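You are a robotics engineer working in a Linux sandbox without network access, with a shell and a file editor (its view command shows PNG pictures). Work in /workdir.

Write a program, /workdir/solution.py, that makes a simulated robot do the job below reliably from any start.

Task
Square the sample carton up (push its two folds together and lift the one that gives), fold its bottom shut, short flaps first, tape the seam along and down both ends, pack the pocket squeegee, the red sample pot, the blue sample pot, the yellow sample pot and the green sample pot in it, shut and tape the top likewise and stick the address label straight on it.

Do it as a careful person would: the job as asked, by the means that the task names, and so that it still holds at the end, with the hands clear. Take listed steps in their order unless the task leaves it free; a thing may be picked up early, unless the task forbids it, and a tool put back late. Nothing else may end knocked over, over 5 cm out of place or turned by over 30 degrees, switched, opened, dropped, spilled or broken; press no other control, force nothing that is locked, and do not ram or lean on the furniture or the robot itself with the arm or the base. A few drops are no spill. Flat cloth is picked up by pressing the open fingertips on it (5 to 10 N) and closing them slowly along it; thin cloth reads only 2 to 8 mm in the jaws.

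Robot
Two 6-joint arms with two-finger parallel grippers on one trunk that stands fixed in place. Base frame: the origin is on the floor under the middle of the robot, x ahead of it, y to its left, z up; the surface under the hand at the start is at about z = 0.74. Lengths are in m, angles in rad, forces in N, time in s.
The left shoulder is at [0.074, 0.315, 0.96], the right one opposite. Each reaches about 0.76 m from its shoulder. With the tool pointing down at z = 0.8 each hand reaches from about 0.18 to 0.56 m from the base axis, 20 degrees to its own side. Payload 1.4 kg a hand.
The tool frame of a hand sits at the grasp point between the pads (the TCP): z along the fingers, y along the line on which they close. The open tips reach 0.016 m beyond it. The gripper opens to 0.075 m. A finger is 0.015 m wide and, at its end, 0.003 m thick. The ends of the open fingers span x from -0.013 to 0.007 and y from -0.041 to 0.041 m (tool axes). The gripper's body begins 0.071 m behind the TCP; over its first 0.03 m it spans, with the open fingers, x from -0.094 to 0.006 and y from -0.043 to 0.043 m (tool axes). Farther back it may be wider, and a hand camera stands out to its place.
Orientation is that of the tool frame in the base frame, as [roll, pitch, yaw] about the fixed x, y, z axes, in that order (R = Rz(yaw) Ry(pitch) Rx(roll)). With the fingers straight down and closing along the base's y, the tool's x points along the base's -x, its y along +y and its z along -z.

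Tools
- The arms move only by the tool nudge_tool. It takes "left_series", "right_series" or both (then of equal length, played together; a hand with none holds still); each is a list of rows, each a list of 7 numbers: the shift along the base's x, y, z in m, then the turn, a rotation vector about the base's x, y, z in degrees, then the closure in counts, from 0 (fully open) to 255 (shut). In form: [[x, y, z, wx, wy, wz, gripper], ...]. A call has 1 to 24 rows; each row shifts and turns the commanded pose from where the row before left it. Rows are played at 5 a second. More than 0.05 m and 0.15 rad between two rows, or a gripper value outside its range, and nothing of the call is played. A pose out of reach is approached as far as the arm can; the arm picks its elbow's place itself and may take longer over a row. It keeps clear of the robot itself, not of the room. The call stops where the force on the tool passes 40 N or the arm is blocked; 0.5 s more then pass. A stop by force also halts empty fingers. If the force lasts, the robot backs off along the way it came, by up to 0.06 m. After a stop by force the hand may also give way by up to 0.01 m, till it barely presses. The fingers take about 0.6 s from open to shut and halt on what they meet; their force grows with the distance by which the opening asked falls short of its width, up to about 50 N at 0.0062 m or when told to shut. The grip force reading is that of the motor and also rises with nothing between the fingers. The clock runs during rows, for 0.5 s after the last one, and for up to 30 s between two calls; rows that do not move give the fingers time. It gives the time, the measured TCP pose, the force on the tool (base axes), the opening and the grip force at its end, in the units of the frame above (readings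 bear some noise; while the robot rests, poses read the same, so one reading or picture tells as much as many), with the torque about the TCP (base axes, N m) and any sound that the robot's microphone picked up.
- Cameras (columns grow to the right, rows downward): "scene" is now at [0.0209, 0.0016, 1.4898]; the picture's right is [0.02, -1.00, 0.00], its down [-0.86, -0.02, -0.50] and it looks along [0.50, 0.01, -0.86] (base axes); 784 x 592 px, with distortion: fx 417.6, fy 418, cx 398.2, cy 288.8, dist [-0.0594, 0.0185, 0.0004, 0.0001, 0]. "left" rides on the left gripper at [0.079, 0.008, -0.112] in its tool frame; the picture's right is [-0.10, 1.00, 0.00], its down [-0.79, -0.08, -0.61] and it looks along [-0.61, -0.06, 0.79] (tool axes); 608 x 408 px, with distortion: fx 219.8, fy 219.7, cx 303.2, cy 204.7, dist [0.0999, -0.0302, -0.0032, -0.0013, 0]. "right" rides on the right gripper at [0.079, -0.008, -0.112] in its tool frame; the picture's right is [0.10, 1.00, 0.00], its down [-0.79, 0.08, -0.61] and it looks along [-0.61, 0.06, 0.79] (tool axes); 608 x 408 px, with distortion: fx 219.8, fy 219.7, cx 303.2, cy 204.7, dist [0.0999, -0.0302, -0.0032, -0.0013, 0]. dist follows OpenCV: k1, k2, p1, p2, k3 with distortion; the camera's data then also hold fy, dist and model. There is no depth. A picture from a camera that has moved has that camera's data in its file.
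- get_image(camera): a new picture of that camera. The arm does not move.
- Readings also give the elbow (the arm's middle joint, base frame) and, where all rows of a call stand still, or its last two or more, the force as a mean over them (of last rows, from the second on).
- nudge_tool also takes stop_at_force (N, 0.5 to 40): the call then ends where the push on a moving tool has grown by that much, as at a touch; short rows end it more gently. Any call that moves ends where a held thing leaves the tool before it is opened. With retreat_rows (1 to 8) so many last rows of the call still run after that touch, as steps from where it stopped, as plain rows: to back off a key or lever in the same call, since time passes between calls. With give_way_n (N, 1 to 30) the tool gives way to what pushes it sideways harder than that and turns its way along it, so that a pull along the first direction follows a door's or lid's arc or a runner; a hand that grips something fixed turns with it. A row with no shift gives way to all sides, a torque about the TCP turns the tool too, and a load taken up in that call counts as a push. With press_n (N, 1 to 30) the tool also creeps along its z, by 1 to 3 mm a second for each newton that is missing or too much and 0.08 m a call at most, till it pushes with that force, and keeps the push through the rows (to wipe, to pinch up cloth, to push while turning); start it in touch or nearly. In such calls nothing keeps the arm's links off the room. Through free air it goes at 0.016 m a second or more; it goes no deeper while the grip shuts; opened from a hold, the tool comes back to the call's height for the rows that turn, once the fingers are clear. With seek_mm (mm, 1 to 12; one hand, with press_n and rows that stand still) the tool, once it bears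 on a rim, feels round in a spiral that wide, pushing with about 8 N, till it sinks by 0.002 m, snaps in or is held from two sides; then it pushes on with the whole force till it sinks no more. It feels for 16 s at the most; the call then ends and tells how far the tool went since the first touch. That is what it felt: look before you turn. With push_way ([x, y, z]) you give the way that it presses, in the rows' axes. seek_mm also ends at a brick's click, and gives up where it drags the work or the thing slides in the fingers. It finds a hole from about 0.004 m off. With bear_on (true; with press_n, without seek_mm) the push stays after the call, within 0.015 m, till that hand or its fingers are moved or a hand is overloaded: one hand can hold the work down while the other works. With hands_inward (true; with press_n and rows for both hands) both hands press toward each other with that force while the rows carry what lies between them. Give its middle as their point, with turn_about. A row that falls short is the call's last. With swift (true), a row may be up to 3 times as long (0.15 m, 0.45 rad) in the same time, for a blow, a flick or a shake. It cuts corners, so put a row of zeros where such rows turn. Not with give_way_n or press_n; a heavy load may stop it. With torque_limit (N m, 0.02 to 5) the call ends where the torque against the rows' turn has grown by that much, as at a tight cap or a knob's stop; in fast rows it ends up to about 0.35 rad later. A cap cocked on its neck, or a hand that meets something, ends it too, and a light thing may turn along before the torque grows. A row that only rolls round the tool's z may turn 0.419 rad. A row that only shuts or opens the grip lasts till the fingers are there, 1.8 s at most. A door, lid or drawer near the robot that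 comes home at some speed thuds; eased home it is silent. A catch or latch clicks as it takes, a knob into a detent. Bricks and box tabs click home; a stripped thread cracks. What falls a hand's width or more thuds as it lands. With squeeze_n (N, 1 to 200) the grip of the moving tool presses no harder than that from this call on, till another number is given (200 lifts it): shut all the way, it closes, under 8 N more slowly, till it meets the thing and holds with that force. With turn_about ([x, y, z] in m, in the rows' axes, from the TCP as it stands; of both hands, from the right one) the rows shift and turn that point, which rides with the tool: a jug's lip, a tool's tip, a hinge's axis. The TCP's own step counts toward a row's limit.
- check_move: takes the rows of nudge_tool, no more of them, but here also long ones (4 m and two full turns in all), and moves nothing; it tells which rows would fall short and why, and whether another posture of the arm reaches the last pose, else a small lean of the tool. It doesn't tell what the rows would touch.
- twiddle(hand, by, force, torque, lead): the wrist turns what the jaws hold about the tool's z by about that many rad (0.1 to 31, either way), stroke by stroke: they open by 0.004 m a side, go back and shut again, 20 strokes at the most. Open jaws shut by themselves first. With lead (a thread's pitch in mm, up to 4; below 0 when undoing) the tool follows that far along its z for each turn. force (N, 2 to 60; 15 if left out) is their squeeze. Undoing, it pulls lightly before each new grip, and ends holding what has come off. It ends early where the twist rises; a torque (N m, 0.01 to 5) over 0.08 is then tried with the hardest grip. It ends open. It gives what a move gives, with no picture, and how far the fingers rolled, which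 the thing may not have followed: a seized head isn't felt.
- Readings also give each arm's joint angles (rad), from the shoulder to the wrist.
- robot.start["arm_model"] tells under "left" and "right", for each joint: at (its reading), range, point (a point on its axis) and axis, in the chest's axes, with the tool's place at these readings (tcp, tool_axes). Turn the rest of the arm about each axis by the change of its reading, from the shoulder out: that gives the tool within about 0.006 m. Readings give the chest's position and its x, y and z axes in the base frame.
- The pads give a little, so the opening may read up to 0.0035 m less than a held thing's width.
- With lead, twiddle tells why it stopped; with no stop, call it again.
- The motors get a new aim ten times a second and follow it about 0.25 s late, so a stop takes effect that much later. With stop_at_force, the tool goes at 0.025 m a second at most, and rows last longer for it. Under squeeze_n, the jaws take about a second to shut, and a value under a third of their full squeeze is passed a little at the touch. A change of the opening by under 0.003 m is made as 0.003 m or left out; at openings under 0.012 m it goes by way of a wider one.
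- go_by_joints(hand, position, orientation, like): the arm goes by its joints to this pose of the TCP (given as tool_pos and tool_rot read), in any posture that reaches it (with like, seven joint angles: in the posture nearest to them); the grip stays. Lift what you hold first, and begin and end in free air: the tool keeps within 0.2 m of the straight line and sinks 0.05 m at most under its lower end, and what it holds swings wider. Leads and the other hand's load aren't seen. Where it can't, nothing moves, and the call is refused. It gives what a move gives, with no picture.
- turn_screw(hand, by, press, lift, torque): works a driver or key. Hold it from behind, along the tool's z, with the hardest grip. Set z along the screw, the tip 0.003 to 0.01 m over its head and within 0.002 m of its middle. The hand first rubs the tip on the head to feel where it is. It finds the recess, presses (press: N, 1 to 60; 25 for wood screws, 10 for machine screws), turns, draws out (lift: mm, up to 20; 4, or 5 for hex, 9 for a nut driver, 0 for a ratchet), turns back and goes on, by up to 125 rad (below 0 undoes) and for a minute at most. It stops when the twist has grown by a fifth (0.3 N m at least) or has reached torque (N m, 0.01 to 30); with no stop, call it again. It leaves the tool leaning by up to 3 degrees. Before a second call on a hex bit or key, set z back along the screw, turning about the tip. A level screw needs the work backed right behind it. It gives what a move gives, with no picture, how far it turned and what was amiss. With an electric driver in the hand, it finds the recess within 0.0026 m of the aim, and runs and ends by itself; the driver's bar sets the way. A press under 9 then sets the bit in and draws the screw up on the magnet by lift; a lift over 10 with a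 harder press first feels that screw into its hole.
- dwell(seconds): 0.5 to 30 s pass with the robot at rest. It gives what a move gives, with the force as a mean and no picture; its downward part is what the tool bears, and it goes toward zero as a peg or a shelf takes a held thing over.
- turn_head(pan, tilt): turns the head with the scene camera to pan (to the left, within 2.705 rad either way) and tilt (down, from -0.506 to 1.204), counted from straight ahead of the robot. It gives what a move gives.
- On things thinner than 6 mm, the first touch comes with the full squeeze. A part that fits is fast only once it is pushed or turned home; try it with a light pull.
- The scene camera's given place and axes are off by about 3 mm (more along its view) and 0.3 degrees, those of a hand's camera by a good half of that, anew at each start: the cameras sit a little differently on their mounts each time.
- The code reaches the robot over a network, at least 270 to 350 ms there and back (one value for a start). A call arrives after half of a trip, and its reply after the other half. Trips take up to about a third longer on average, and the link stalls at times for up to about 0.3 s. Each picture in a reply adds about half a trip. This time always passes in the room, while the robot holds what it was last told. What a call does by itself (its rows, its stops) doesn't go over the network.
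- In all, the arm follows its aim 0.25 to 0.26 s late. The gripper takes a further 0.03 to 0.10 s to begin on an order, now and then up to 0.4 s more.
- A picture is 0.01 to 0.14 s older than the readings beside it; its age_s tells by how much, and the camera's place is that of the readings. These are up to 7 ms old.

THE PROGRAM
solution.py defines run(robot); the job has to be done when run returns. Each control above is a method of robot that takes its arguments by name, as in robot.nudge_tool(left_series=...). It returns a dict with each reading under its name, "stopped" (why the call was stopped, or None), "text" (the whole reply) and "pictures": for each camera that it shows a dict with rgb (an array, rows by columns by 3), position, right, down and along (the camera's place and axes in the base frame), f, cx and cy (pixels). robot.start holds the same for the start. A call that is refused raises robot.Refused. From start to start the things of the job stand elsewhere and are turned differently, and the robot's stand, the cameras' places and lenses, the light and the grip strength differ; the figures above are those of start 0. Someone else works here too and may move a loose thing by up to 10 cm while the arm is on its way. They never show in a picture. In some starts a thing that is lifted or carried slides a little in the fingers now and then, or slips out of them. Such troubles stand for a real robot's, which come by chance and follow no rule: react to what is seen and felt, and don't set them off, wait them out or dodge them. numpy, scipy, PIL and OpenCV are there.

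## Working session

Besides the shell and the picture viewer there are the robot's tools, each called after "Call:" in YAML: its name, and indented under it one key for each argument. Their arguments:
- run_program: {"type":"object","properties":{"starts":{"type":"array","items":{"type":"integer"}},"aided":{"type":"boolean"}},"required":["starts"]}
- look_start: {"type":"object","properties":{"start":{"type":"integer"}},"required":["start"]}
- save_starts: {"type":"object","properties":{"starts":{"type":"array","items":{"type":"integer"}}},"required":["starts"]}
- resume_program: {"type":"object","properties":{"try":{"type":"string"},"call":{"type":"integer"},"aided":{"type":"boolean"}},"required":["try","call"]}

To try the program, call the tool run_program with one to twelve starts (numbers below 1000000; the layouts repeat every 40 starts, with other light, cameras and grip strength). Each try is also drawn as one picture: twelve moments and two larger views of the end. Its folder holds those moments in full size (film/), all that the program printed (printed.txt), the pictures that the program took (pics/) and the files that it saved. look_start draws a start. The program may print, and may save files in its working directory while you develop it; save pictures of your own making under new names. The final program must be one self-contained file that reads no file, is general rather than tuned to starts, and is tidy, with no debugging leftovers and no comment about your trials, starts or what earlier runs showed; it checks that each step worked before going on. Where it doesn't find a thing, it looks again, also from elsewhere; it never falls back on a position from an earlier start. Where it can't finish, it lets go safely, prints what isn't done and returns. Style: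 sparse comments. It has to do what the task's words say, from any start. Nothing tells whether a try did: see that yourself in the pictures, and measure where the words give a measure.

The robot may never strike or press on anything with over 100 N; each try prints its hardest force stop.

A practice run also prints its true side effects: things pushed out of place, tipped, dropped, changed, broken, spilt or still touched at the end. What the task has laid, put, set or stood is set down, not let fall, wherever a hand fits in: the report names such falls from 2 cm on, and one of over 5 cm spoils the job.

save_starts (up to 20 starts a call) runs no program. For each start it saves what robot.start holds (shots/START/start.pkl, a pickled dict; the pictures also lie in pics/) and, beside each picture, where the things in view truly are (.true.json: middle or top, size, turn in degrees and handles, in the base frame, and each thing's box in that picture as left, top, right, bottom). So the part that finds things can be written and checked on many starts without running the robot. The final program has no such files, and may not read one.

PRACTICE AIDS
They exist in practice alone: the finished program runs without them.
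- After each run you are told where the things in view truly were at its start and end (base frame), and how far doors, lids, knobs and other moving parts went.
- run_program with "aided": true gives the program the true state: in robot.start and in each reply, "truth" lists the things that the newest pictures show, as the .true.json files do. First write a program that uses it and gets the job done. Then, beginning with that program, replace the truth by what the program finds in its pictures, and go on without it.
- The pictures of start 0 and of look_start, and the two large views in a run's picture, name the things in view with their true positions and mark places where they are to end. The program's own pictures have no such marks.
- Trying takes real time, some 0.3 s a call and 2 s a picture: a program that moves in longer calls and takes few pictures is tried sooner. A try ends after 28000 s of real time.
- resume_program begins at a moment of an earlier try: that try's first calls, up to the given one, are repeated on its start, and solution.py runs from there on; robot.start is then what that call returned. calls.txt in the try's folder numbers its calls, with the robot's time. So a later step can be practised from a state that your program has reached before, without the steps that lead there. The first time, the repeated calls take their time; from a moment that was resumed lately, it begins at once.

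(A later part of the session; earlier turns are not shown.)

View /workdir/pics/m0.png

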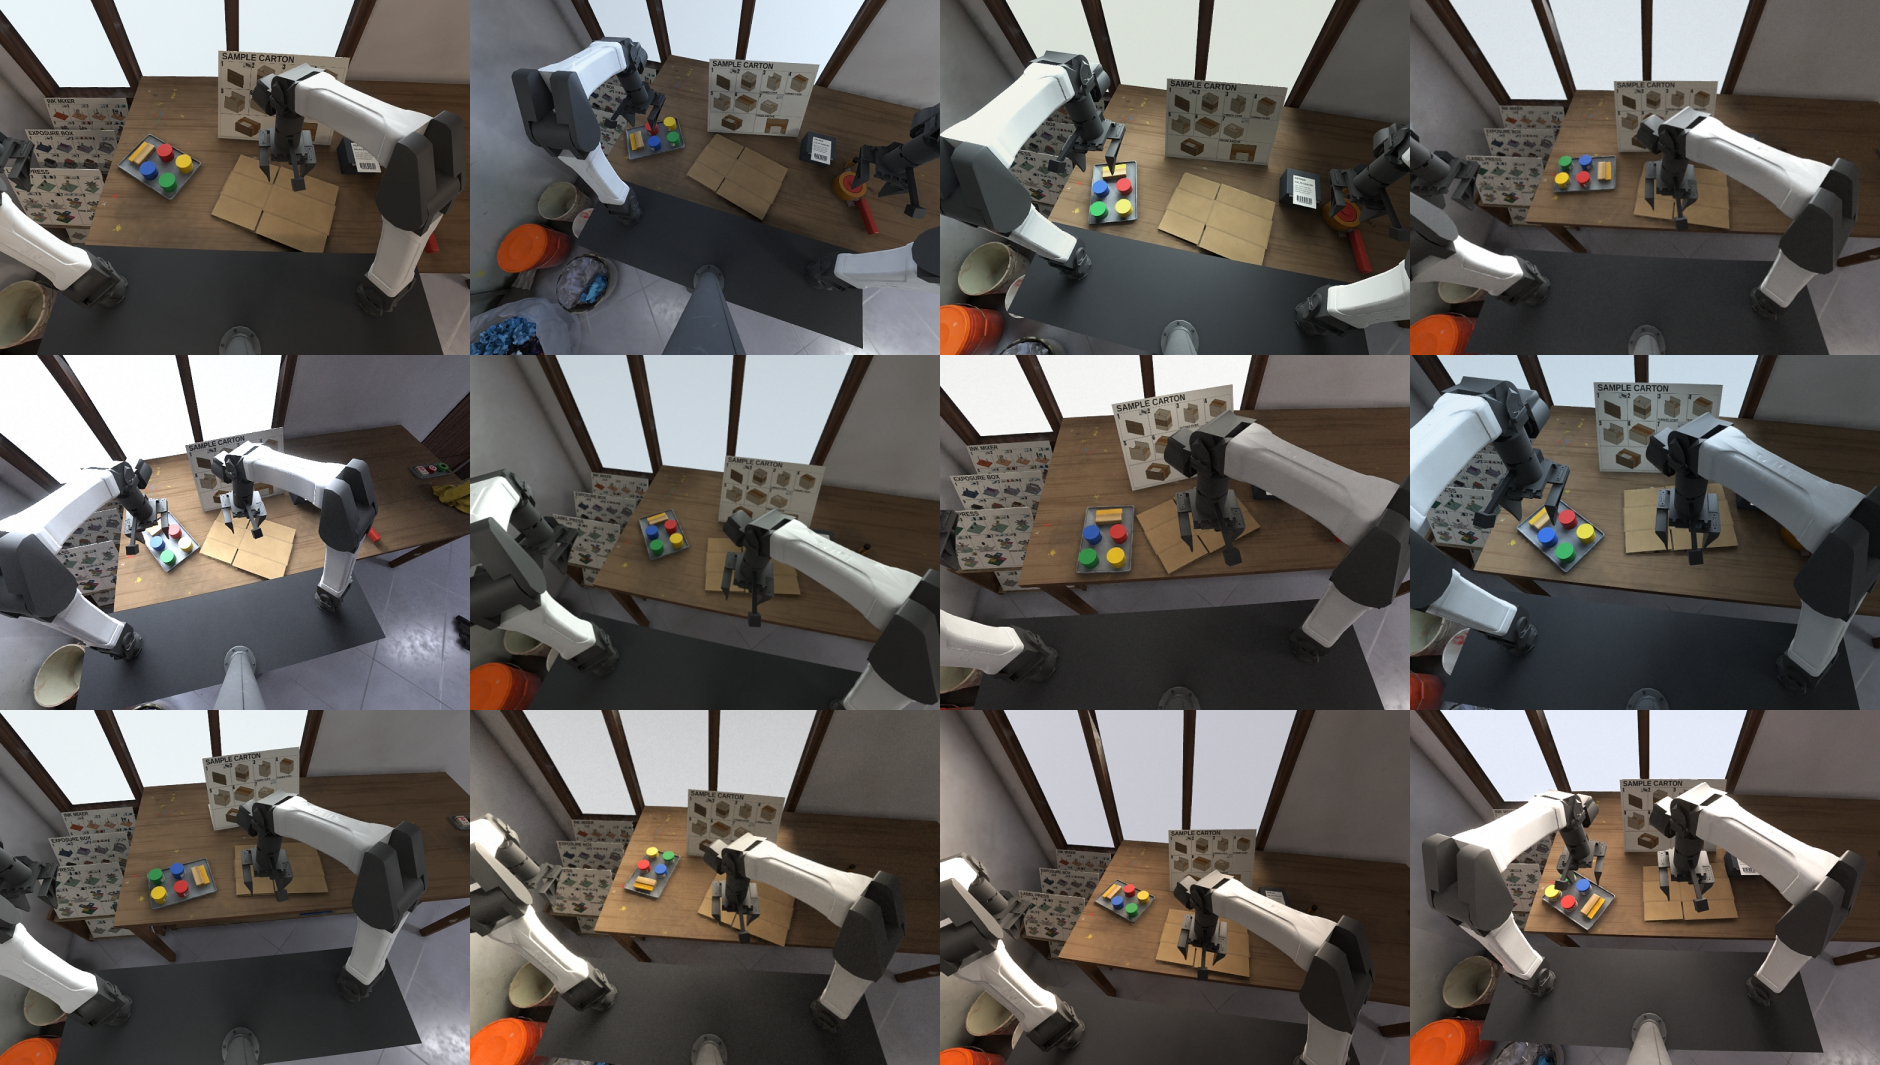

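```bash
cd /workdir; python3 - <<'E'
import cv2, numpy as np
a=cv2.imread('shots/2/pics/000_scene.png')
cv2.imwrite('pics/z1.png',cv2.resize(a[120:470,350:784],None,fx=3.2,fy=3.2,interpolation=cv2.INTER_CUBIC))
ims=[cv2.imread(f'shots/{s}/pics/000_right.png') for s in (1,2,14,18)]
cv2.imwrite('pics/z2.png',np.vstack([np.hstack(ims[:2]),np.hstack(ims[2:])]))
E
```

```text
(no output)
```

View /workdir/pics/z1.png

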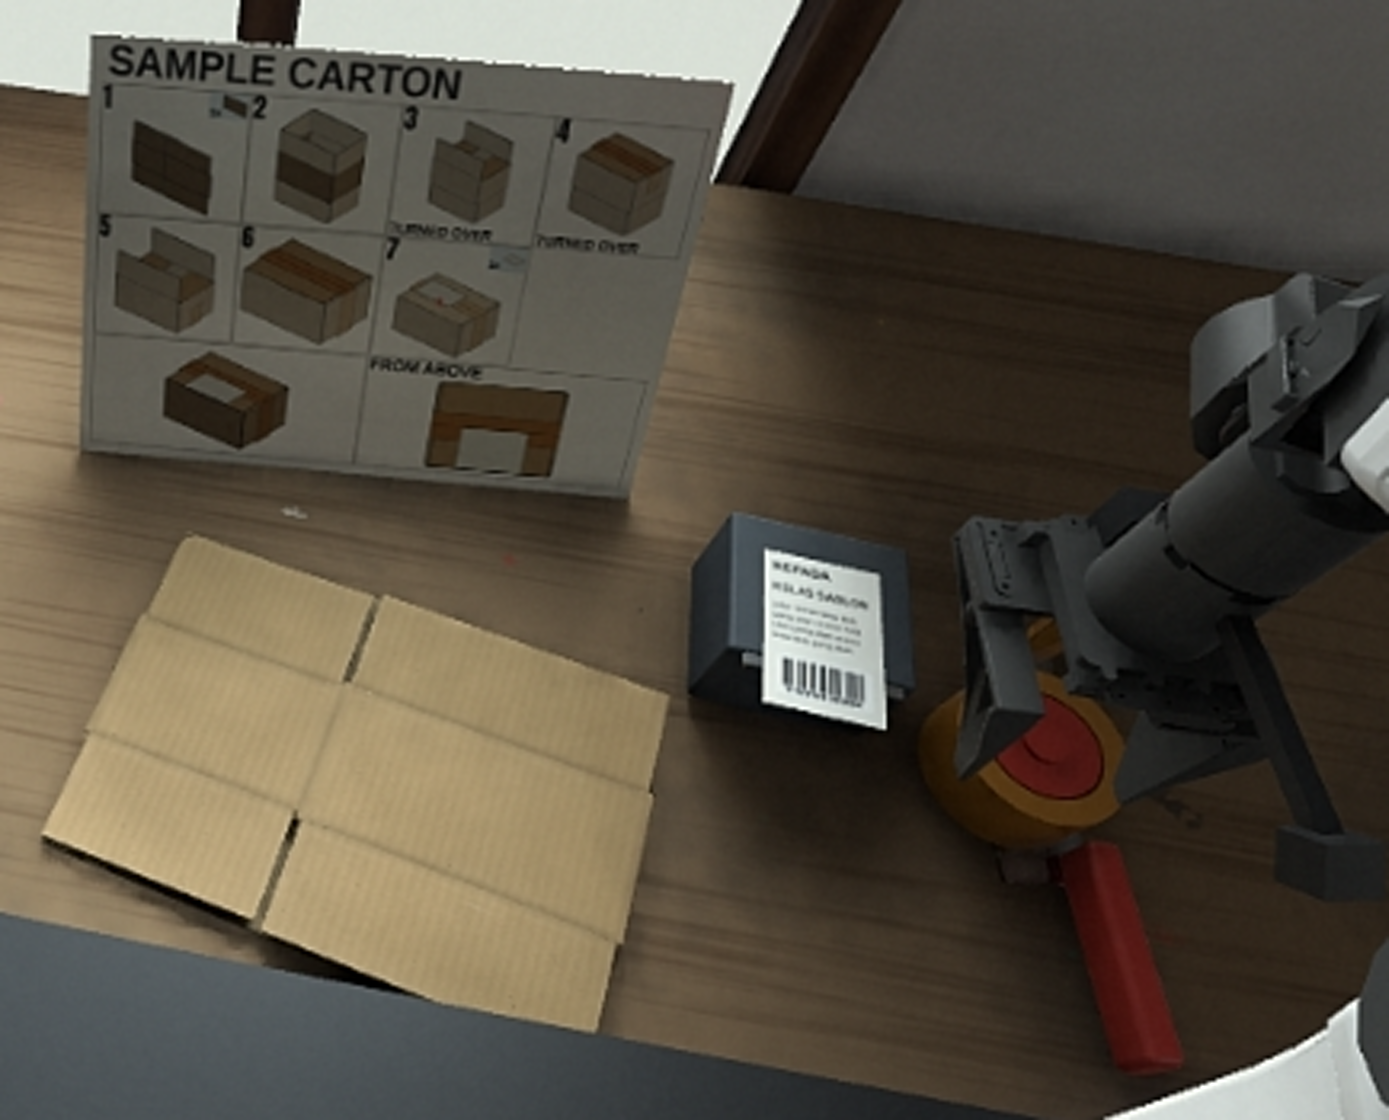

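View /workdir/pics/z2.png

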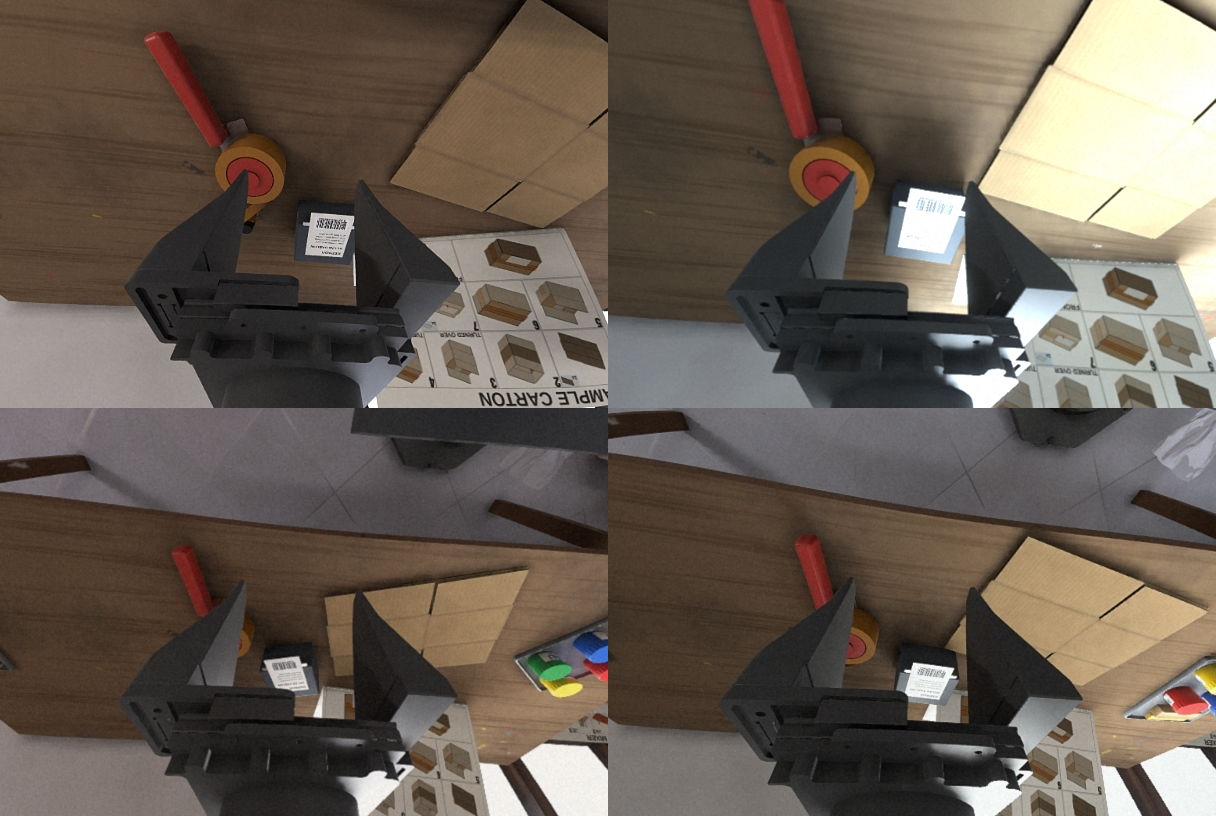

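Call:
save_starts:
  starts: [20,21,22,23,24,25,26,27,28,29,30,31,32,33,34,35,36,37,38,39]

```text
shots/20: start.pkl, pics/000_scene.true.json, pics/000_right.true.json, pics/000_left.true.json
shots/21: start.pkl, pics/000_scene.true.json, pics/000_right.true.json, pics/000_left.true.json
shots/22: start.pkl, pics/000_scene.true.json, pics/000_right.true.json, pics/000_left.true.json
shots/23: start.pkl, pics/000_scene.true.json, pics/000_right.true.json, pics/000_left.true.json
shots/24: start.pkl, pics/000_scene.true.json, pics/000_right.true.json, pics/000_left.true.json
shots/25: start.pkl, pics/000_scene.true.json, pics/000_right.true.json, pics/000_left.true.json
shots/26: start.pkl, pics/000_scene.true.json, pics/000_right.true.json, pics/000_left.true.json
shots/27: start.pkl, pics/000_scene.true.json, pics/000_right.true.json, pics/000_left.true.json
shots/28: start.pkl, pics/000_scene.true.json, pics/000_right.true.json, pics/000_left.true.json
shots/29: start.pkl, pics/000_scene.true.json, pics/000_right.true.json, pics/000_left.true.json
shots/30: start.pkl, pics/000_scene.true.json, pics/000_right.true.json, pics/000_left.true.json
shots/31: start.pkl, pics/000_scene.true.json, pics/000_right.true.json, pics/000_left.true.json
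shots/32: start.pkl, pics/000_scene.true.json, pics/000_right.true.json, pics/000_left.true.json
shots/33: start.pkl, pics/000_scene.true.json, pics/000_right.true.json, pics/000_left.true.json
shots/34: start.pkl, pics/000_scene.true.json, pics/000_right.true.json, pics/000_left.true.json
shots/35: start.pkl, pics/000_scene.true.json, pics/000_right.true.json, pics/000_left.true.json
shots/36: start.pkl, pics/000_scene.true.json, pics/000_right.true.json, pics/000_left.true.json
shots/37: start.pkl, pics/000_scene.true.json, pics/000_right.true.json, pics/000_left.true.json
shots/38: start.pkl, pics/000_scene.true.json, pics/000_right.true.json, pics/000_left.true.json
shots/39: start.pkl, pics/000_scene.true.json, pics/000_right.true.json, pics/000_left.true.json
```

```bash
cd /workdir; python3 - <<'E'
import pickle, json, numpy as np
from scipy.spatial.transform import Rotation as Ro
np.set_printoptions(precision=4,suppress=True)
for s in (0,1,7):
  d=pickle.load(open(f'shots/{s}/start.pkl','rb'))
  for h in ('left','right'):
    m=d['arm_model'][h]
    at=np.array(m['at']);P=np.array(m['point']);A=np.array(m['axis']);tcp=np.array(m['tcp']);R=np.array(m['tool_axes']).T
    ref=np.array([0,0,0,np.pi/2,np.pi/2,np.pi/2,0])
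    for i in range(7):
        if i==2: continue
        r=Ro.from_rotvec(A[i]/np.linalg.norm(A[i])*(ref[i]-at[i])).as_matrix()
        for j in range(i+1,7):
            P[j]=P[i]+r@(P[j]-P[i]);A[j]=r@A[j]
        tcp=P[i]+r@(tcp-P[i]);R=r@R
    if s==0: print(h);print(np.c_[P,A])
    print(tcp,R.ravel())
rows=[]
for s in range(40):
    T={}
    for c in ['scene','left','right']:
        for t in json.load(open(f'shots/{s}/pics/000_{c}.true.json'))['things']:
            T[t['name']]=t
    f=lambda n,k='centre':(T[n][k][:2],T[n]['yaw']) if n in T else None
    print(s,f('sample carton inside','top'),f('address label'),f('red tape gun'),f('red sample pot'),T['sample carton inside']['size'],T['sample carton inside']['top'][2], [ (T[n]['now']) for n in T if 'wall' in n])
E
```

```text
left
[[ 0.06    0.3    -0.0409  0.      0.     -1.    ]
 [ 0.08    0.2999  0.     -0.      1.      0.    ]
 [ 0.08    0.2999  0.      0.      0.      0.    ]
 [ 0.0801  0.3     0.264  -0.      1.      0.    ]
 [ 0.325   0.3     0.3241 -0.      1.      0.    ]
 [ 0.3645  0.3     0.2501  1.      0.     -0.    ]
 [ 0.325   0.3     0.2148 -0.      0.      1.    ]]
[0.281  0.3001 0.0837] [-1.     -0.0001  0.     -0.0001  1.     -0.     -0.0001 -0.     -1.    ]
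right
[[ 0.06   -0.3    -0.0409  0.      0.      1.    ]
 [ 0.08   -0.3    -0.      0.0001  1.      0.    ]
 [ 0.08   -0.3    -0.      0.      0.      0.    ]
 [ 0.08   -0.3     0.264   0.0001  1.      0.    ]
 [ 0.325  -0.3     0.324   0.0001  1.      0.    ]
 [ 0.3645 -0.3     0.25   -0.9999  0.0001 -0.0001]
 [ 0.325  -0.3     0.2148  0.0002  0.0001 -1.    ]]
[ 0.281  -0.3     0.0837] [-1.      0.      0.0002 -0.      1.      0.0001 -0.0001  0.0001 -1.    ]
[0.281  0.3    0.0837] [-1.     -0.      0.0001 -0.      1.     -0.0001 -0.0001 -0.     -1.    ]
[ 0.2809 -0.3     0.0837] [-1.      0.0001  0.0001  0.0001  1.     -0.     -0.0002 -0.0001 -1.    ]
[0.281  0.3    0.0838] [-1.      0.      0.0001  0.      1.     -0.0001 -0.0001 -0.0001 -1.    ]
[ 0.281  -0.3001  0.0837] [-1.      0.0001 -0.0001  0.0001  1.     -0.0001  0.0001 -0.0001 -1.    ]
0 ([0.336, -0.023], -111.0) ([0.484, -0.4], -90.0) None ([0.514, 0.278], 137.0) [0.198, 0.138] 0.818 [178.0, 2.0]
1 ([0.343, 0.089], -105.0) ([0.534, -0.3], -90.0) ([0.402, -0.464], 22.0) ([0.457, 0.433], -159.0) [0.198, 0.138] 0.818 [2.0, 2.0]
2 ([0.298, 0.019], -101.0) ([0.446, -0.339], -94.0) ([0.373, -0.499], 6.0) ([0.362, 0.289], 96.0) [0.198, 0.138] 0.818 [2.0, 178.0]
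3 ([0.403, -0.041], -96.0) ([0.634, -0.4], -90.0) None ([0.47, 0.282], -6.0) [0.198, 0.138] 0.818 [2.0, 178.0]
4 ([0.369, -0.041], -123.0) ([0.534, -0.45], -90.0) None ([0.471, 0.178], 109.0) [0.198, 0.138] 0.818 [178.0, 2.0]
5 ([0.446, 0.004], -81.0) ([0.602, -0.334], -89.0) None ([0.609, 0.306], 113.0) [0.198, 0.138] 0.818 [2.0, 178.0]
6 ([0.412, -0.049], -65.0) ([0.586, -0.378], -94.0) None ([0.438, 0.167], 77.0) [0.198, 0.138] 0.818 [2.0, 178.0]
7 ([0.445, 0.029], -79.0) ([0.584, -0.3], -90.0) None ([0.437, 0.318], 135.0) [0.198, 0.138] 0.818 [2.0, 178.0]
8 ([0.497, -0.134], -93.0) ([0.684, -0.45], -90.0) None ([0.459, 0.176], 1.0) [0.198, 0.138] 0.818 [2.0, 178.0]
9 ([0.436, -0.045], -109.0) ([0.588, -0.367], -100.0) None ([0.601, 0.344], -116.0) [0.198, 0.138] 0.818 [178.0, 2.0]
10 ([0.408, 0.032], -93.0) ([0.634, -0.35], -90.0) None ([0.647, 0.335], 146.0) [0.198, 0.138] 0.818 [178.0, 2.0]
11 ([0.379, -0.07], -86.0) ([0.524, -0.38], -88.0) None ([0.346, 0.318], -43.0) [0.198, 0.138] 0.818 [2.0, 178.0]
12 ([0.304, -0.034], -81.0) ([0.493, -0.398], -86.0) None ([0.549, 0.315], -146.0) [0.198, 0.138] 0.818 [178.0, 2.0]
13 ([0.305, -0.09], -91.0) ([0.43, -0.466], -110.0) None ([0.471, 0.246], -100.0) [0.198, 0.138] 0.818 [2.0, 178.0]
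14 ([0.424, -0.159], -75.0) ([0.585, -0.486], -74.0) ([0.478, -0.638], 7.0) ([0.521, 0.212], -141.0) [0.198, 0.138] 0.818 [178.0]
15 ([0.387, -0.107], -76.0) ([0.498, -0.422], -93.0) None ([0.319, 0.166], 2.0) [0.198, 0.138] 0.818 [2.0, 178.0]
16 ([0.363, -0.034], -85.0) ([0.483, -0.394], -91.0) None ([0.387, 0.2], 90.0) [0.198, 0.138] 0.818 [2.0, 178.0]
17 ([0.441, 0.094], -108.0) ([0.634, -0.3], -90.0) None ([0.658, 0.337], 119.0) [0.198, 0.138] 0.818 [178.0, 2.0]
18 ([0.435, -0.067], -103.0) ([0.579, -0.381], -92.0) ([0.486, -0.556], 6.0) ([0.606, 0.206], 82.0) [0.198, 0.138] 0.818 [2.0, 178.0]
19 ([0.305, -0.043], -110.0) ([0.484, -0.4], -90.0) None ([0.382, 0.219], 151.0) [0.198, 0.138] 0.818 [2.0, 178.0]
20 ([0.474, 0.106], -116.0) ([0.634, -0.3], -90.0) None ([0.559, 0.408], -135.0) [0.198, 0.138] 0.818 [178.0, 2.0]
21 ([0.386, -0.136], -61.0) ([0.531, -0.486], -81.0) ([0.459, -0.652], -11.0) ([0.527, 0.181], 139.0) [0.198, 0.138] 0.818 [178.0]
22 ([0.473, 0.071], -82.0) ([0.684, -0.35], -90.0) None ([0.476, 0.331], 30.0) [0.198, 0.138] 0.818 [2.0, 178.0]
23 ([0.311, -0.115], -79.0) ([0.534, -0.45], -90.0) None ([0.5, 0.236], 38.0) [0.198, 0.138] 0.818 [2.0, 178.0]
24 ([0.376, -0.021], -105.0) ([0.494, -0.381], -86.0) ([0.376, -0.551], 13.0) ([0.314, 0.284], 26.0) [0.198, 0.138] 0.818 [2.0, 178.0]
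25 ([0.322, -0.066], -92.0) ([0.534, -0.45], -90.0) None ([0.47, 0.215], 125.0) [0.198, 0.138] 0.818 [2.0, 178.0]
26 ([0.393, -0.189], -96.0) ([0.634, -0.45], -90.0) None ([0.545, 0.213], -30.0) [0.198, 0.138] 0.818 [2.0, 178.0]
27 ([0.372, 0.087], -111.0) ([0.534, -0.291], -86.0) None ([0.55, 0.379], -130.0) [0.198, 0.138] 0.818 [178.0, 2.0]
28 ([0.468, -0.044], -129.0) ([0.584, -0.371], -106.0) None ([0.502, 0.263], 146.0) [0.198, 0.138] 0.818 [178.0, 2.0]
29 ([0.395, -0.133], -112.0) ([0.521, -0.489], -80.0) None ([0.426, 0.11], 44.0) [0.198, 0.138] 0.818 [2.0, 178.0]
30 ([0.321, -0.062], -100.0) ([0.534, -0.35], -90.0) ([0.41, -0.497], 17.0) ([0.419, 0.219], 59.0) [0.198, 0.138] 0.818 [2.0, 178.0]
31 ([0.328, -0.005], -89.0) ([0.487, -0.337], -97.0) ([0.399, -0.507], -1.0) ([0.394, 0.295], 18.0) [0.198, 0.138] 0.818 [2.0, 178.0]
32 ([0.286, 0.01], -100.0) ([0.484, -0.35], -90.0) None ([0.419, 0.369], -31.0) [0.198, 0.138] 0.818 [2.0, 178.0]
33 ([0.301, 0.043], -62.0) ([0.451, -0.274], -87.0) None ([0.414, 0.454], -68.0) [0.198, 0.138] 0.818 [2.0, 178.0]
34 ([0.396, -0.078], -72.0) ([0.587, -0.388], -81.0) ([0.499, -0.566], 5.0) ([0.386, 0.255], 7.0) [0.198, 0.138] 0.818 [2.0, 178.0]
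35 ([0.435, 0.013], -89.0) ([0.534, -0.333], -84.0) None ([0.381, 0.247], 46.0) [0.198, 0.138] 0.818 [178.0, 2.0]
36 ([0.319, -0.105], -64.0) ([0.5, -0.434], -83.0) None ([0.406, 0.18], 37.0) [0.198, 0.138] 0.818 [2.0, 178.0]
37 ([0.396, -0.054], -134.0) ([0.479, -0.485], -90.0) None ([0.494, 0.15], 76.0) [0.198, 0.138] 0.818 [2.0, 2.0]
38 ([0.345, 0.06], -90.0) ([0.534, -0.3], -90.0) ([0.4, -0.43], 10.0) ([0.414, 0.324], 70.0) [0.198, 0.138] 0.818 [2.0, 2.0]
39 ([0.427, -0.136], -61.0) ([0.584, -0.442], -79.0) None ([0.561, 0.253], -169.0) [0.198, 0.138] 0.818 [2.0, 178.0]
```

```bash
mkdir -p /workdir/dev && cd /workdir/dev && cat > kin.py <<'E'
import numpy as np
import cv2
from scipy.spatial.transform import Rotation

PI = np.pi
X, Y, Z = np.eye(3)
SIDE = {'left': 1.0, 'right': -1.0}
DOWN = np.diag([-1.0, 1.0, -1.0])
Q_MIN = np.array([-2.583, -1.536, 0.035, -1.536, 0.035, -2.059])
Q_MAX = np.array([3.019, 2.059, 3.054, 1.536, 3.107, 2.059])
WRIST_TO_TCP = np.array([0.044, 0.0, 0.1663])
SHOULDER_Z = 0.96


def vec(*a):
    return np.array(a, float)


def unit(v):
    v = np.asarray(v, float)
    return v / (np.linalg.norm(v) + 1e-12)


def rot(axis, deg):
    return Rotation.from_rotvec(unit(axis) * np.radians(deg)).as_matrix()


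def expm(w):
    return Rotation.from_rotvec(w).as_matrix()


def logm(R):
    return Rotation.from_matrix(R).as_rotvec()


def frame(z, x):
    """Tool axes with the fingers along z and the camera's side towards x."""
    z = unit(z)
    x = unit(np.asarray(x, float) - z * np.dot(x, z))
    return np.column_stack([x, np.cross(z, x), z])


def _rx(a):
    c, s = np.cos(a), np.sin(a)
    return np.array([[1, 0, 0], [0, c, -s], [0, s, c]])


def _ry(a):
    c, s = np.cos(a), np.sin(a)
    return np.array([[c, 0, s], [0, 1, 0], [-s, 0, c]])


def _rz(a):
    c, s = np.cos(a), np.sin(a)
    return np.array([[c, -s, 0], [s, c, 0], [0, 0, 1]])


def chain(hand, q):
    """TCP, tool axes, and a point and the axis of every joint."""
    s = SIDE[hand]
    p1 = vec(0.06, 0.3 * s, SHOULDER_Z)
    R1 = _rz(-s * q[0])
    p2 = p1 + R1 @ vec(0.02, 0, 0)
    R2 = R1 @ _ry(q[1])
    p3 = p2 + R2 @ vec(0, 0, 0.264)
    R3 = R2 @ _ry(q[2] - PI / 2)
    p4 = p3 + R3 @ vec(0.245, 0, 0.06)
    R4 = R3 @ _ry(q[3] - PI / 2)
    p5 = p4 + R4 @ vec(0, 0, -0.074)
    R5 = R4 @ _rx(s * (q[4] - PI / 2))
    R = R5 @ _rz(s * q[5]) @ DOWN
    points = np.array([p1, p2, p3, p4, p5, p5])
    axes = np.array([-s * Z, R1[:, 1], R1[:, 1], R1[:, 1], s * R4[:, 0], s * R5[:, 2]])
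    return p5 + R @ WRIST_TO_TCP, R, points, axes


def ik(hand, p, R):
    """Joint angles for a pose and their least margin to the limits (below 0: out of reach)."""
    s = SIDE[hand]
    w = p - R @ WRIST_TO_TCP - vec(0.06, 0.3 * s, SHOULDER_Z)
    a1 = np.arctan2(w[1], w[0])
    M = _rz(-a1) @ R @ DOWN
    a5 = -np.arcsin(np.clip(M[1, 2], -1, 1))
    pitch = np.arctan2(M[0, 2], M[2, 2])
    a6 = np.arctan2(M[1, 0], M[1, 1])
    r = np.hypot(w[0], w[1]) - 0.02 + 0.074 * np.sin(pitch)
    h = w[2] + 0.074 * np.cos(pitch)
    upper, fore, bend = 0.264, np.hypot(0.245, 0.06), np.arctan2(0.245, 0.06)
    d = np.hypot(r, h)
    c = np.clip((d * d - upper ** 2 - fore ** 2) / (2 * upper * fore), -1, 1)
    e = np.arccos(c)
    q2 = np.arctan2(r, h) - np.arctan2(fore * np.sin(e), upper + fore * c)
    q3 = e - bend + PI / 2
    q = vec(-s * a1, q2, q3, pitch - q2 - q3 + PI, s * a5 + PI / 2, s * a6)
    margin = min(np.min(q - Q_MIN), np.min(Q_MAX - q), (upper + fore - d) * 10)
    return q, margin
E
cat > core0.py <<'E'


class Arms:
    def __init__(self, robot):
        self.robot = robot
        self.take(robot.start)
        self.cmd = {h: self.pose(h) for h in SIDE}
        self.grip = {h: 0 for h in SIDE}
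        self.n = 0

    def take(self, reply):
        if 'left_tool_pos' in reply:
            self.last = reply
        return reply

    def pose(self, h):
        return np.array(self.last[h + '_tool_pos']), Rotation.from_euler('xyz', self.last[h + '_tool_rot']).as_matrix()

    def rows(self, h, way, step=0.04, turn=0.12):
        p, R = self.cmd[h]
        out = []
        for p1, R1 in way:
            d, w = p1 - p, logm(R1 @ R.T)
            n = max(1, int(np.ceil(max(np.linalg.norm(d) / step, np.linalg.norm(w) / turn))))
            out += [[*(d / n), *np.degrees(w / n), self.grip[h]]] * n
            p, R = p1, R1
        return out

    def go(self, left=None, right=None, step=0.04, turn=0.12, **kw):
        ways = {h: (w if isinstance(w, list) else [w]) for h, w in (('left', left), ('right', right)) if w is not None}
        rows = {h: self.rows(h, w, step, turn) for h, w in ways.items()}
        n = max(len(r) for r in rows.values())
        for h in rows:
            rows[h] += [[0] * 6 + [self.grip[h]]] * (n - len(rows[h]))
        for i in range(0, n, 24):
            r = self.take(self.robot.nudge_tool(**{h + '_series': [[float(x) for x in row] for row in rows[h][i:i + 24]] for h in rows}, **kw))
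            if r['stopped']:
                print('STOPPED', r['stopped'])
                for h in rows:
                    self.cmd[h] = self.pose(h)
                return r
        for h in ways:
            self.cmd[h] = ways[h][-1]
        return r

    def report(self, h, tag=''):
        p, R = self.pose(h)
        print(tag, h, 'p', p.round(4), 'err mm', ((p - self.cmd[h][0]) * 1000).round(1), 'deg', np.degrees(logm(R @ self.cmd[h][1].T)).round(1), 'F', self.last[h + '_force'], 'w', self.last[h + '_gripper_width'])

    def snap(self, cam, name):
        r = self.robot.get_image(camera=cam)
        pic = r['pictures'][cam]
        import pickle
        pickle.dump((pic, self.last and {k: v for k, v in self.last.items() if k != 'pictures'}, r.get('truth')), open(name + '.pkl', 'wb'))
        cv2.imwrite(name + '.png', pic['rgb'][..., ::-1])
        return r
E
cat > e1.py <<'E'


def run(robot):
    import os, time
    print(os.getcwd())
    a = Arms(robot)
    h = 'right'
    t0 = time.time()
    for i in range(3):
        r = a.go(right=a.cmd[h])
        a.report(h, 'hold')
    print(r.keys(), list(r['pictures'].keys()), time.time() - t0)
    print(r['text'])
    views = [(vec(0.36, -0.50, 0.88), DOWN), (vec(0.46, -0.50, 0.86), DOWN), (vec(0.54, -0.50, 0.86), rot(Y, -20) @ DOWN),
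             (vec(0.58, -0.50, 0.88), rot(Y, -30) @ DOWN), (vec(0.45, -0.60, 0.86), rot(Z, -60) @ DOWN), (vec(0.47, -0.42, 0.88), rot(Z, 60) @ DOWN),
             (vec(0.42, -0.34, 0.87), DOWN), (vec(0.36, -0.34, 0.85), rot(Y, -30) @ DOWN),
             (vec(0.42, -0.05, 0.93), rot(Y, -50) @ DOWN), (vec(0.52, -0.05, 0.98), rot(Y, -70) @ DOWN), (vec(0.53, 0.0, 1.02), rot(Y, -70) @ DOWN), (vec(0.52, -0.10, 0.90), rot(Y, -70) @ DOWN)]
    for i, v in enumerate(views):
        print(ik(h, *v))
        if i == 8:
            a.go(right=(vec(0.36, -0.3, 0.95), rot(Y, -30) @ DOWN))
        r = a.go(right=v)
        a.report(h, i)
        print(np.round(r['right_joint angles'], 3), time.time() - t0)
        r = a.snap(h, f'v{i}')
    print(r.keys())
    a.go(right=(vec(0.3, -0.55, 1.0), rot(Y, -20) @ DOWN), left=(vec(0.3, 0.55, 1.0), rot(Y, -20) @ DOWN))
    a.report('left'); a.report('right')
    r = a.take(robot.turn_head(pan=0.0, tilt=0.95))
    r = a.snap('scene', 's0')
    print(r['truth'])
    r = a.take(robot.turn_head(pan=-0.7, tilt=0.95))
    r = a.snap('scene', 's1')
    print(time.time() - t0)
E
cat kin.py core0.py e1.py > ../solution.py
python3 - <<'E'
from kin import *
import pickle
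d=pickle.load(open('../shots/0/start.pkl','rb'))
for h in SIDE:
    q=np.delete(d['arm_model'][h]['at'],2)
    p,R,_,_=chain(h,q); print(p,d[h+'_tool_pos'],ik(h,p,R),q)
E
```

```text
[0.27563614 0.57677119 0.95616635] [0.2754, 0.5767, 0.9562] (array([-0.81315,  0.41172,  1.4214 ,  1.30114,  1.58092, -0.81001]), np.float64(0.2348600000000003)) [-0.81315  0.41172  1.4214   1.30114  1.58092 -0.81001]
[ 0.31879049 -0.09360283  0.95595561] [0.3188, -0.0934, 0.956] (array([0.59184, 0.36198, 1.49208, 1.28334, 1.55596, 0.58922]), np.float64(0.252660000000001)) [0.59184 0.36198 1.49208 1.28334 1.55596 0.58922]
```

Call:
run_program:
  starts: [2]
  aided: true

```text
start 2: the program ran to its end; ended at 43 s after 33 calls; force stops 0; side effects: none; picture: runs/004_start2/film.png
truly, at the start (base frame, m): sample carton middle [0.342, 0.01, 0.742], turned -101.0 degrees; pocket squeegee middle [0.424, 0.354, 0.755], turned 111.0 degrees; sample carton inside top [0.298, 0.019, 0.818], turned -101.0 degrees; red sample pot middle [0.362, 0.289, 0.765], turned 96.0 degrees; blue sample pot middle [0.336, 0.371, 0.765], turned 105.0 degrees; yellow sample pot middle [0.281, 0.263, 0.765], turned 114.0 degrees; green sample pot middle [0.255, 0.345, 0.765], turned 123.0 degrees; address label middle [0.446, -0.339, 0.815], turned -94.0 degrees; red tape gun middle [0.373, -0.499, 0.769], turned 6.0 degrees; label feeder middle [0.472, -0.34, 0.777], turned -94.0 degrees; goods tray middle [0.349, 0.33, 0.746], turned 108.0 degrees; sample carton right wall middle [0.307, -0.167, 0.744], turned to 2.0 degrees (shut 90.0, open 0.0); sample carton right top flap middle [0.39, -0.183, 0.744], turned to -0.0 degrees (shut 90.0, open 0.0); sample carton back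 wall middle [0.313, -0.137, 0.751], turned to 178.0 degrees (shut 90.0, open 0.0); sample carton back top flap middle [0.4, -0.154, 0.751], turned to 0.0 degrees (shut 90.0, open 0.0); sample carton right bottom flap middle [0.224, -0.15, 0.744], turned to -0.0 degrees (shut 90.0, open 0.0)
truly, at the end (base frame, m): sample carton middle [0.342, 0.01, 0.742], turned -101.0 degrees; pocket squeegee middle [0.424, 0.354, 0.755], turned 111.0 degrees; sample carton inside top [0.298, 0.019, 0.818], turned -101.0 degrees; red sample pot middle [0.362, 0.289, 0.765], turned 96.0 degrees; blue sample pot middle [0.336, 0.371, 0.765], turned 105.0 degrees; yellow sample pot middle [0.281, 0.263, 0.765], turned 114.0 degrees; green sample pot middle [0.255, 0.345, 0.765], turned 123.0 degrees; address label middle [0.446, -0.339, 0.815], turned -94.0 degrees; red tape gun middle [0.373, -0.499, 0.769], turned 6.0 degrees; label feeder middle [0.472, -0.34, 0.777], turned -94.0 degrees; goods tray middle [0.349, 0.33, 0.746], turned 108.0 degrees; sample carton right top flap middle [0.39, -0.183, 0.744], turned to -0.0 degrees (shut 90.0, open 0.0); sample carton right wall middle [0.307, -0.167, 0.744], turned to 2.0 degrees (shut 90.0, open 0.0); sample carton back top flap middle [0.4, -0.154, 0.751], turned to 0.0 degrees (shut 90.0, open 0.0)
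truly, parts that move: sample carton right wall turns from 90 (shut) to 0 (open) degrees: 2 at the start, 2 to 2 on the way, 2 at the end; sample carton right top flap turns from 90 (shut) to 0 (open) degrees: -0 at the start, -0 to -0 on the way, -0 at the end; sample carton back wall turns from 90 (shut) to 0 (open) degrees: 178 at the start, 178 to 178 on the way, 178 at the end; sample carton back top flap turns from 90 (shut) to 0 (open) degrees: 0 at the start, 0 to 0 on the way, 0 at the end; sample carton right bottom flap turns from 90 (shut) to 0 (open) degrees: -0 at the start, -0 to -0 on the way, -0 at the end; sample carton left bottom flap turns from 90 (shut) to 0 (open) degrees: 0 at the start, 0 to 0 on the way, 0 at the end; sample carton left wall turns from 90 (shut) to 0 (open) degrees: 2 at the start, 2 to 2 on the way, 2 at the end; sample carton front bottom flap turns from 90 (shut) to 0 (open) degrees: 0 at the start, 0 to 0 on the way, 0 at the end
w 0.0749
[ 0.74   0.545  0.     1.494 -0.166  2.206 -0.038] 27.71291947364807
(array([ 0.56032033,  0.41331168,  2.16071639, -0.59740898,  2.09371022,
        0.21137662]), np.float64(0.8932836070538106))
11 right p [ 0.5522 -0.075   0.9101] err mm [32.2 25.  10.1] deg [-11.5  -7.4   8.4] F [-0.1, 2.2, 4.4] w 0.0749
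[ 0.578  0.539  0.     2.056 -0.766  2.051 -0.094] 29.70579695701599
dict_keys(['stopped', 'text', 'taken', 'truth', 'pictures'])
 left p [0.3006 0.5475 0.9991] err mm [ 0.6 -2.5 -0.9] deg [ 0.1  0.1 -0.2] F [-1.1, -0.8, -0.3] w 0.0749
 right p [ 0.3297 -0.5236  1.0043] err mm [29.7 26.4  4.3] deg [-1.3 -6.7 14.6] F [-3.5, 5.1, -4.9] w 0.0749
[{'name': 'sample carton', 'centre': [0.342, 0.01, 0.742], 'size': [0.21, 0.101, 0.004], 'yaw': -101.0, 'tilt': 0, 'foot_top_z': [0.74, 0.743]}, {'name': 'pocket squeegee', 'centre': [0.424, 0.354, 0.755], 'size': [0.09, 0.054, 0.022], 'yaw': 111.0, 'tilt': 0, 'foot_top_z': [0.744, 0.766]}, {'name': 'sample carton inside', 'top': [0.298, 0.019, 0.818], 'size': [0.198, 0.138], 'yaw': -101.0}, {'name': 'red sample pot', 'centre': [0.362, 0.289, 0.765], 'size': [0.054, 0.054, 0.042], 'yaw': 96.0, 'tilt': 0, 'foot_top_z': [0.744, 0.786]}, {'name': 'blue sample pot', 'centre': [0.336, 0.371, 0.765], 'size': [0.054, 0.054, 0.042], 'yaw': 105.0, 'tilt': 0, 'foot_top_z': [0.744, 0.786]}, {'name': 'yellow sample pot', 'centre': [0.281, 0.263, 0.765], 'size': [0.054, 0.054, 0.042], 'yaw': 114.0, 'tilt': 0, 'foot_top_z': [0.744, 0.786]}, {'name': 'green sample pot', 'centre': [0.255, 0.345, 0.765], 'size': [0.054, 0.054, 0.042], 'yaw': 123.0, 'tilt': 0, 'foot_top_z': [0.744, 0.786]}, {'name': 'address label', 'centre': [0.446, -0.339, 0.815], 'size': [0.076, 0.114, 0.0], 'yaw': -94.0, 'tilt': 0, 'foot_top_z': [0.814, 0.816]}, {'name': 'red tape gun', 'centre': [0.373, -0.499, 0.769], 'size': [0.307, 0.125, 0.058], 'yaw': 6.0, 'tilt': 0, 'foot_top_z': [0.74, 0.798], 'handles': [[0.281, -0.526, 0.769]]}, {'name': 'label feeder', 'centre': [0.472, -0.34, 0.777], 'size': [0.12, 0.118, 0.075], 'yaw': -94.0, 'tilt': 0, 'foot_top_z': [0.74, 0.815]},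 {'name': 'goods tray', 'centre': [0.349, 0.33, 0.746], 'size': [0.17, 0.25, 0.012], 'yaw': 108.0, 'tilt': 0, 'foot_top_z': [0.74, 0.752]}, {'name': 'sample carton back top flap', 'centre': [0.4, -0.154, 0.751], 'handles': [[0.429, -0.16, 0.751]], 'moves': 'turns', 'axis': [0.19, 0.98, 0.0], 'pivot': [0.363, -0.147, 0.751], 'now': 0.0, 'shut_open': [90.0, 0.0]}]
37.1919059753418
```

```bash
cd /workdir/runs/004_start2; ls . film pics | head -80; cut -c1-250 printed.txt | head -70; cat calls.txt | cut -c1-200 | head -12
```

```text
.:
calls.txt
film
film.png
pics
printed.txt
s0.pkl
s0.png
s1.pkl
s1.png
solution.py
v0.pkl
v0.png
v1.pkl
v1.png
v10.pkl
v10.png
v11.pkl
v11.png
v2.pkl
v2.png
v3.pkl
v3.png
v4.pkl
v4.png
v5.pkl
v5.png
v6.pkl
v6.png
v7.pkl
v7.png
v8.pkl
v8.png
v9.pkl
v9.png

film:
00_0s.png
01_7s.png
02_14s.png
03_14s.png
04_19s.png
05_24s.png
06_30s.png
07_38s.png
08_40s.png
09_40s.png
10_43s.png
11_43s.png

pics:
000_left.json
000_left.png
000_right.json
000_right.png
000_scene.json
000_scene.png
005_right.json
005_right.png
008_right.json
008_right.png
010_right.json
010_right.png
012_right.json
012_right.png
015_right.json
015_right.png
017_right.json
017_right.png
020_right.json
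020_right.png
023_right.json
023_right.png
026_right.json
026_right.png
029_right.json
029_right.png
031_right.json
031_right.png
033_right.json
/workdir/runs/004_start2
hold right p [ 0.3076 -0.3785  0.9513] err mm [-0.2 -0.1  0. ] deg [0. 0. 0.] F [0.2, -0.1, 0.5] w 0.0749
hold right p [ 0.3076 -0.3785  0.9513] err mm [-0.2 -0.1  0. ] deg [0. 0. 0.] F [-0.1, -0.5, -0.1] w 0.0749
hold right p [ 0.3076 -0.3785  0.9513] err mm [-0.2 -0.1  0. ] deg [0. 0. 0.] F [0.3, -0.5, -0.4] w 0.0749
dict_keys(['stopped', 'text', 'time_s', 'left_tool_pos', 'left_tool_rot', 'left_force', 'left_mean force', 'left_moment', 'left_gripper_width', 'left_finger_force', 'left_joint angles', 'left_elbow', 'right_tool_pos', 'right_tool_rot', 'right_force',
time_s: 3.0
left_tool_pos: [0.2783, 0.2811, 1.0221]
left_tool_rot: [-3.131, 0.014, -3.141]
left_force: [0.5, 0.0, -0.1]
left_mean force: [-0.11, 0.13, -0.06]
left_moment: [-0.01, 0.02, -0.01]
left_gripper_width: 0.0749
left_finger_force: 0.1
left_joint angles: [0.066, -0.037, 0.0, 1.693, 1.471, 1.56, 0.066]
left_elbow: [0.0699, 0.299, 1.2239]
right_tool_pos: [0.3076, -0.3785, 0.9513]
right_tool_rot: [-3.129, -0.005, 3.14]
right_force: [0.3, -0.5, -0.4]
right_mean force: [-0.11, -0.15, 0.12]
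right_moment: [-0.05, 0.01, 0.01]
right_gripper_width: 0.0749
right_finger_force: 0.1
right_joint angles: [-0.257, 0.122, 0.0, 1.81, 1.211, 1.583, -0.255]
right_elbow: [0.1111, -0.3129, 1.222]
right joints allow a turn about the tool's z of: [2.443, -1.745]
chest position: [0.0002, -0.0001, 0.96]
chest axes: [[1.0, 0.0, 0.0], [0.0, 1.0, 0.0], [0.0, 0.0, 1.0]]
head pan, tilt: [0.197, 1.014]
(array([-0.52662727,  0.53532404,  1.54353352,  1.06273509,  1.57079633,
       -0.52662727]), np.float64(0.4732649102180062))
0 right p [ 0.3599 -0.4961  0.8817] err mm [-0.1  3.9  1.7] deg [-0.3  0.3 -0.1] F [-6.3, 5.2, -1.2] w 0.0749
[-0.515  0.529  0.     1.548  1.066  1.578 -0.513] 3.0295779705047607
(array([-0.42322846,  0.95202741,  0.90982079,  1.27974445,  1.57079633,
       -0.42322846]), np.float64(0.2562555463829339))
1 right p [ 0.459  -0.5006  0.8625] err mm [-1.  -0.6  2.5] deg [-0.4 -0.1 -0.1] F [-9.8, 3.3, -1.6] w 0.0749
[-0.422  0.941  0.     0.92   1.276  1.578 -0.422] 4.8908772468566895
(array([-0.40660405,  0.92362245,  0.95746486,  0.93788914,  1.43511398,
       -0.38449253]), np.float64(0.3282937227158117))
2 right p [ 0.5394 -0.5     0.858 ] err mm [-0.6  0.  -2. ] deg [0.  0.5 0.1] F [-7.0, 3.1, -0.5] w 0.0749
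[-0.407  0.934  0.     0.946  0.948  1.438 -0.386] 6.970205068588257
(array([-0.39855624,  0.91084012,  0.94179054,  0.79996625,  1.37551342,
       -0.34968956]), np.float64(0.314248857159537))
3 right p [ 0.5775 -0.5012  0.8784] err mm [-2.5 -1.2 -1.6] deg [ 0.1  0.7 -0.2] F [11.1, -4.2, 0.2] w 0.0749
[-0.401  0.918  0.     0.93   0.817  1.379 -0.353] 8.640803098678589
(array([-0.6872023 ,  1.30382124,  0.24017101,  1.59760041,  1.57079633,
        0.35999525]), np.float64(-0.15572298512148697))
4 right p [ 0.4826 -0.5744  0.8679] err mm [32.6 25.6  7.9] deg [-4.2 -7.2 14.5] F [-1.9, 1.6, 0.8] w 0.0749
[-0.602  1.225  0.     0.337  1.438  1.541  0.192] 11.039957761764526
(array([-0.18734833,  0.70364337,  1.27058138,  1.16736791,  1.57079633,
       -1.23454588]), np.float64(0.36863209204602443))
5 right p [ 0.5004 -0.3967  0.8821] err mm [30.4 23.3  2.1] deg [ 7.7  0.2 13.9] F [4.7, -1.3, 1.2] w 0.0749
[-0.166  0.822  0.     1.042  1.318  1.443 -1.461] 15.350338459014893
(array([-0.09868826,  0.57664665,  1.51969626,  1.04524974,  1.57079633,
       -0.09868826]), np.float64(0.4907502565817006))
6 right p [ 0.45   -0.3154  0.873 ] err mm [30.  24.6  3. ] deg [ 4.2 -6.2 14.6] F [3.4, -0.4, 0.9] w 0.0749
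[-0.045  0.583  0.     1.484  0.981  1.478 -0.297] 18.284322500228882
(array([-0.15562178, -0.0225016 ,  2.43928579,  0.20645831,  1.49322135,
       -0.13504408]), np.float64(0.6147142122962008))
7 right p [ 0.3915 -0.3151  0.8535] err mm [31.5 24.9  3.5] deg [-3.6 -6.4 14.1] F [4.1, -0.1, 0.6] w 0.0749
[-0.068  0.012  0.     2.436  0.072  1.45  -0.297] 20.380799293518066
(array([0.76408667, 0.22064918, 1.95900549, 0.25140062, 2.12940772,
       0.55207063]), np.float64(0.977592277173422))
8 right p [ 0.4504 -0.0295  0.9329] err mm [30.4 20.5  2.9] deg [-8.5 -6.2 12.2] F [-2.6, -3.6, -0.5] w 0.0749
[0.77  0.302 0.    1.923 0.059 2.114 0.229] 23.77985978126526
(array([ 0.66506003,  0.33361295,  1.88566314, -0.21523943,  2.18939036,
        0.26205906]), np.float64(0.9176096405254994))
9 right p [ 0.5499 -0.0274  0.9838] err mm [29.9 22.6  3.8] deg [-11.9  -6.2   8.4] F [-5.8, -4.0, -0.5] w 0.0749
[ 0.672  0.452  0.     1.81  -0.394  2.14  -0.058] 25.65132164955139
(array([0.73966193, 0.4346545 , 1.56988007, 0.0240681 , 2.25672089,
       0.30250497]), np.float64(0.8502791057287356))
1 0.9 s nudge_tool
2 1.9 s nudge_tool
3 3.0 s nudge_tool
4 4.6 s nudge_tool
5 5.0 s get_image
6 6.6 s nudge_tool
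7 7.0 s get_image
8 8.7 s nudge_tool
9 9.1 s get_image
10 10.6 s nudge_tool
11 10.9 s get_image
12 13.5 s nudge_tool
```

```bash
cd /workdir; cat > dev/mont.py <<'E'
import sys, cv2, numpy as np
# mont.py out cols scale [rot] files...
out,cols,sc=sys.argv[1],int(sys.argv[2]),float(sys.argv[3]); fs=sys.argv[4:]
crop=None; flip=False
while fs and (fs[0]=='rot' or fs[0].startswith('crop=')):
    if fs[0]=='rot': flip=True
    else: crop=[int(x) for x in fs[0][5:].split(',')]
    fs=fs[1:]
ims=[]
for f in fs:
    a=cv2.imread(f)
    if a is None: print('missing',f); continue
    if crop: a=a[crop[1]:crop[3],crop[0]:crop[2]]
    if flip: a=a[::-1,::-1].copy()
    a=cv2.resize(a,None,fx=sc,fy=sc,interpolation=cv2.INTER_CUBIC if sc>1 else cv2.INTER_AREA)
    cv2.putText(a,f.split('/')[-1][:-4],(4,14),0,0.5,(0,255,255),1,cv2.LINE_AA)
    ims.append(a)
H=max(a.shape[0] for a in ims);W=max(a.shape[1] for a in ims)
ims=[cv2.copyMakeBorder(a,0,H-a.shape[0],0,W-a.shape[1],0) for a in ims]
while len(ims)%cols: ims.append(np.zeros_like(ims[0]))
cv2.imwrite('/workdir/pics/'+out+'.png',np.vstack([np.hstack(ims[i:i+cols]) for i in range(0,len(ims),cols)]))
E
cd runs/004_start2; python3 ../../dev/mont.py a 2 1.4 rot v0.png v1.png v2.png v3.png v4.png v5.png;  python3 ../../dev/mont.py b 2 1.4 rot v6.png v7.png v8.png v9.png v10.png v11.png
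```

```text
(no output)
```

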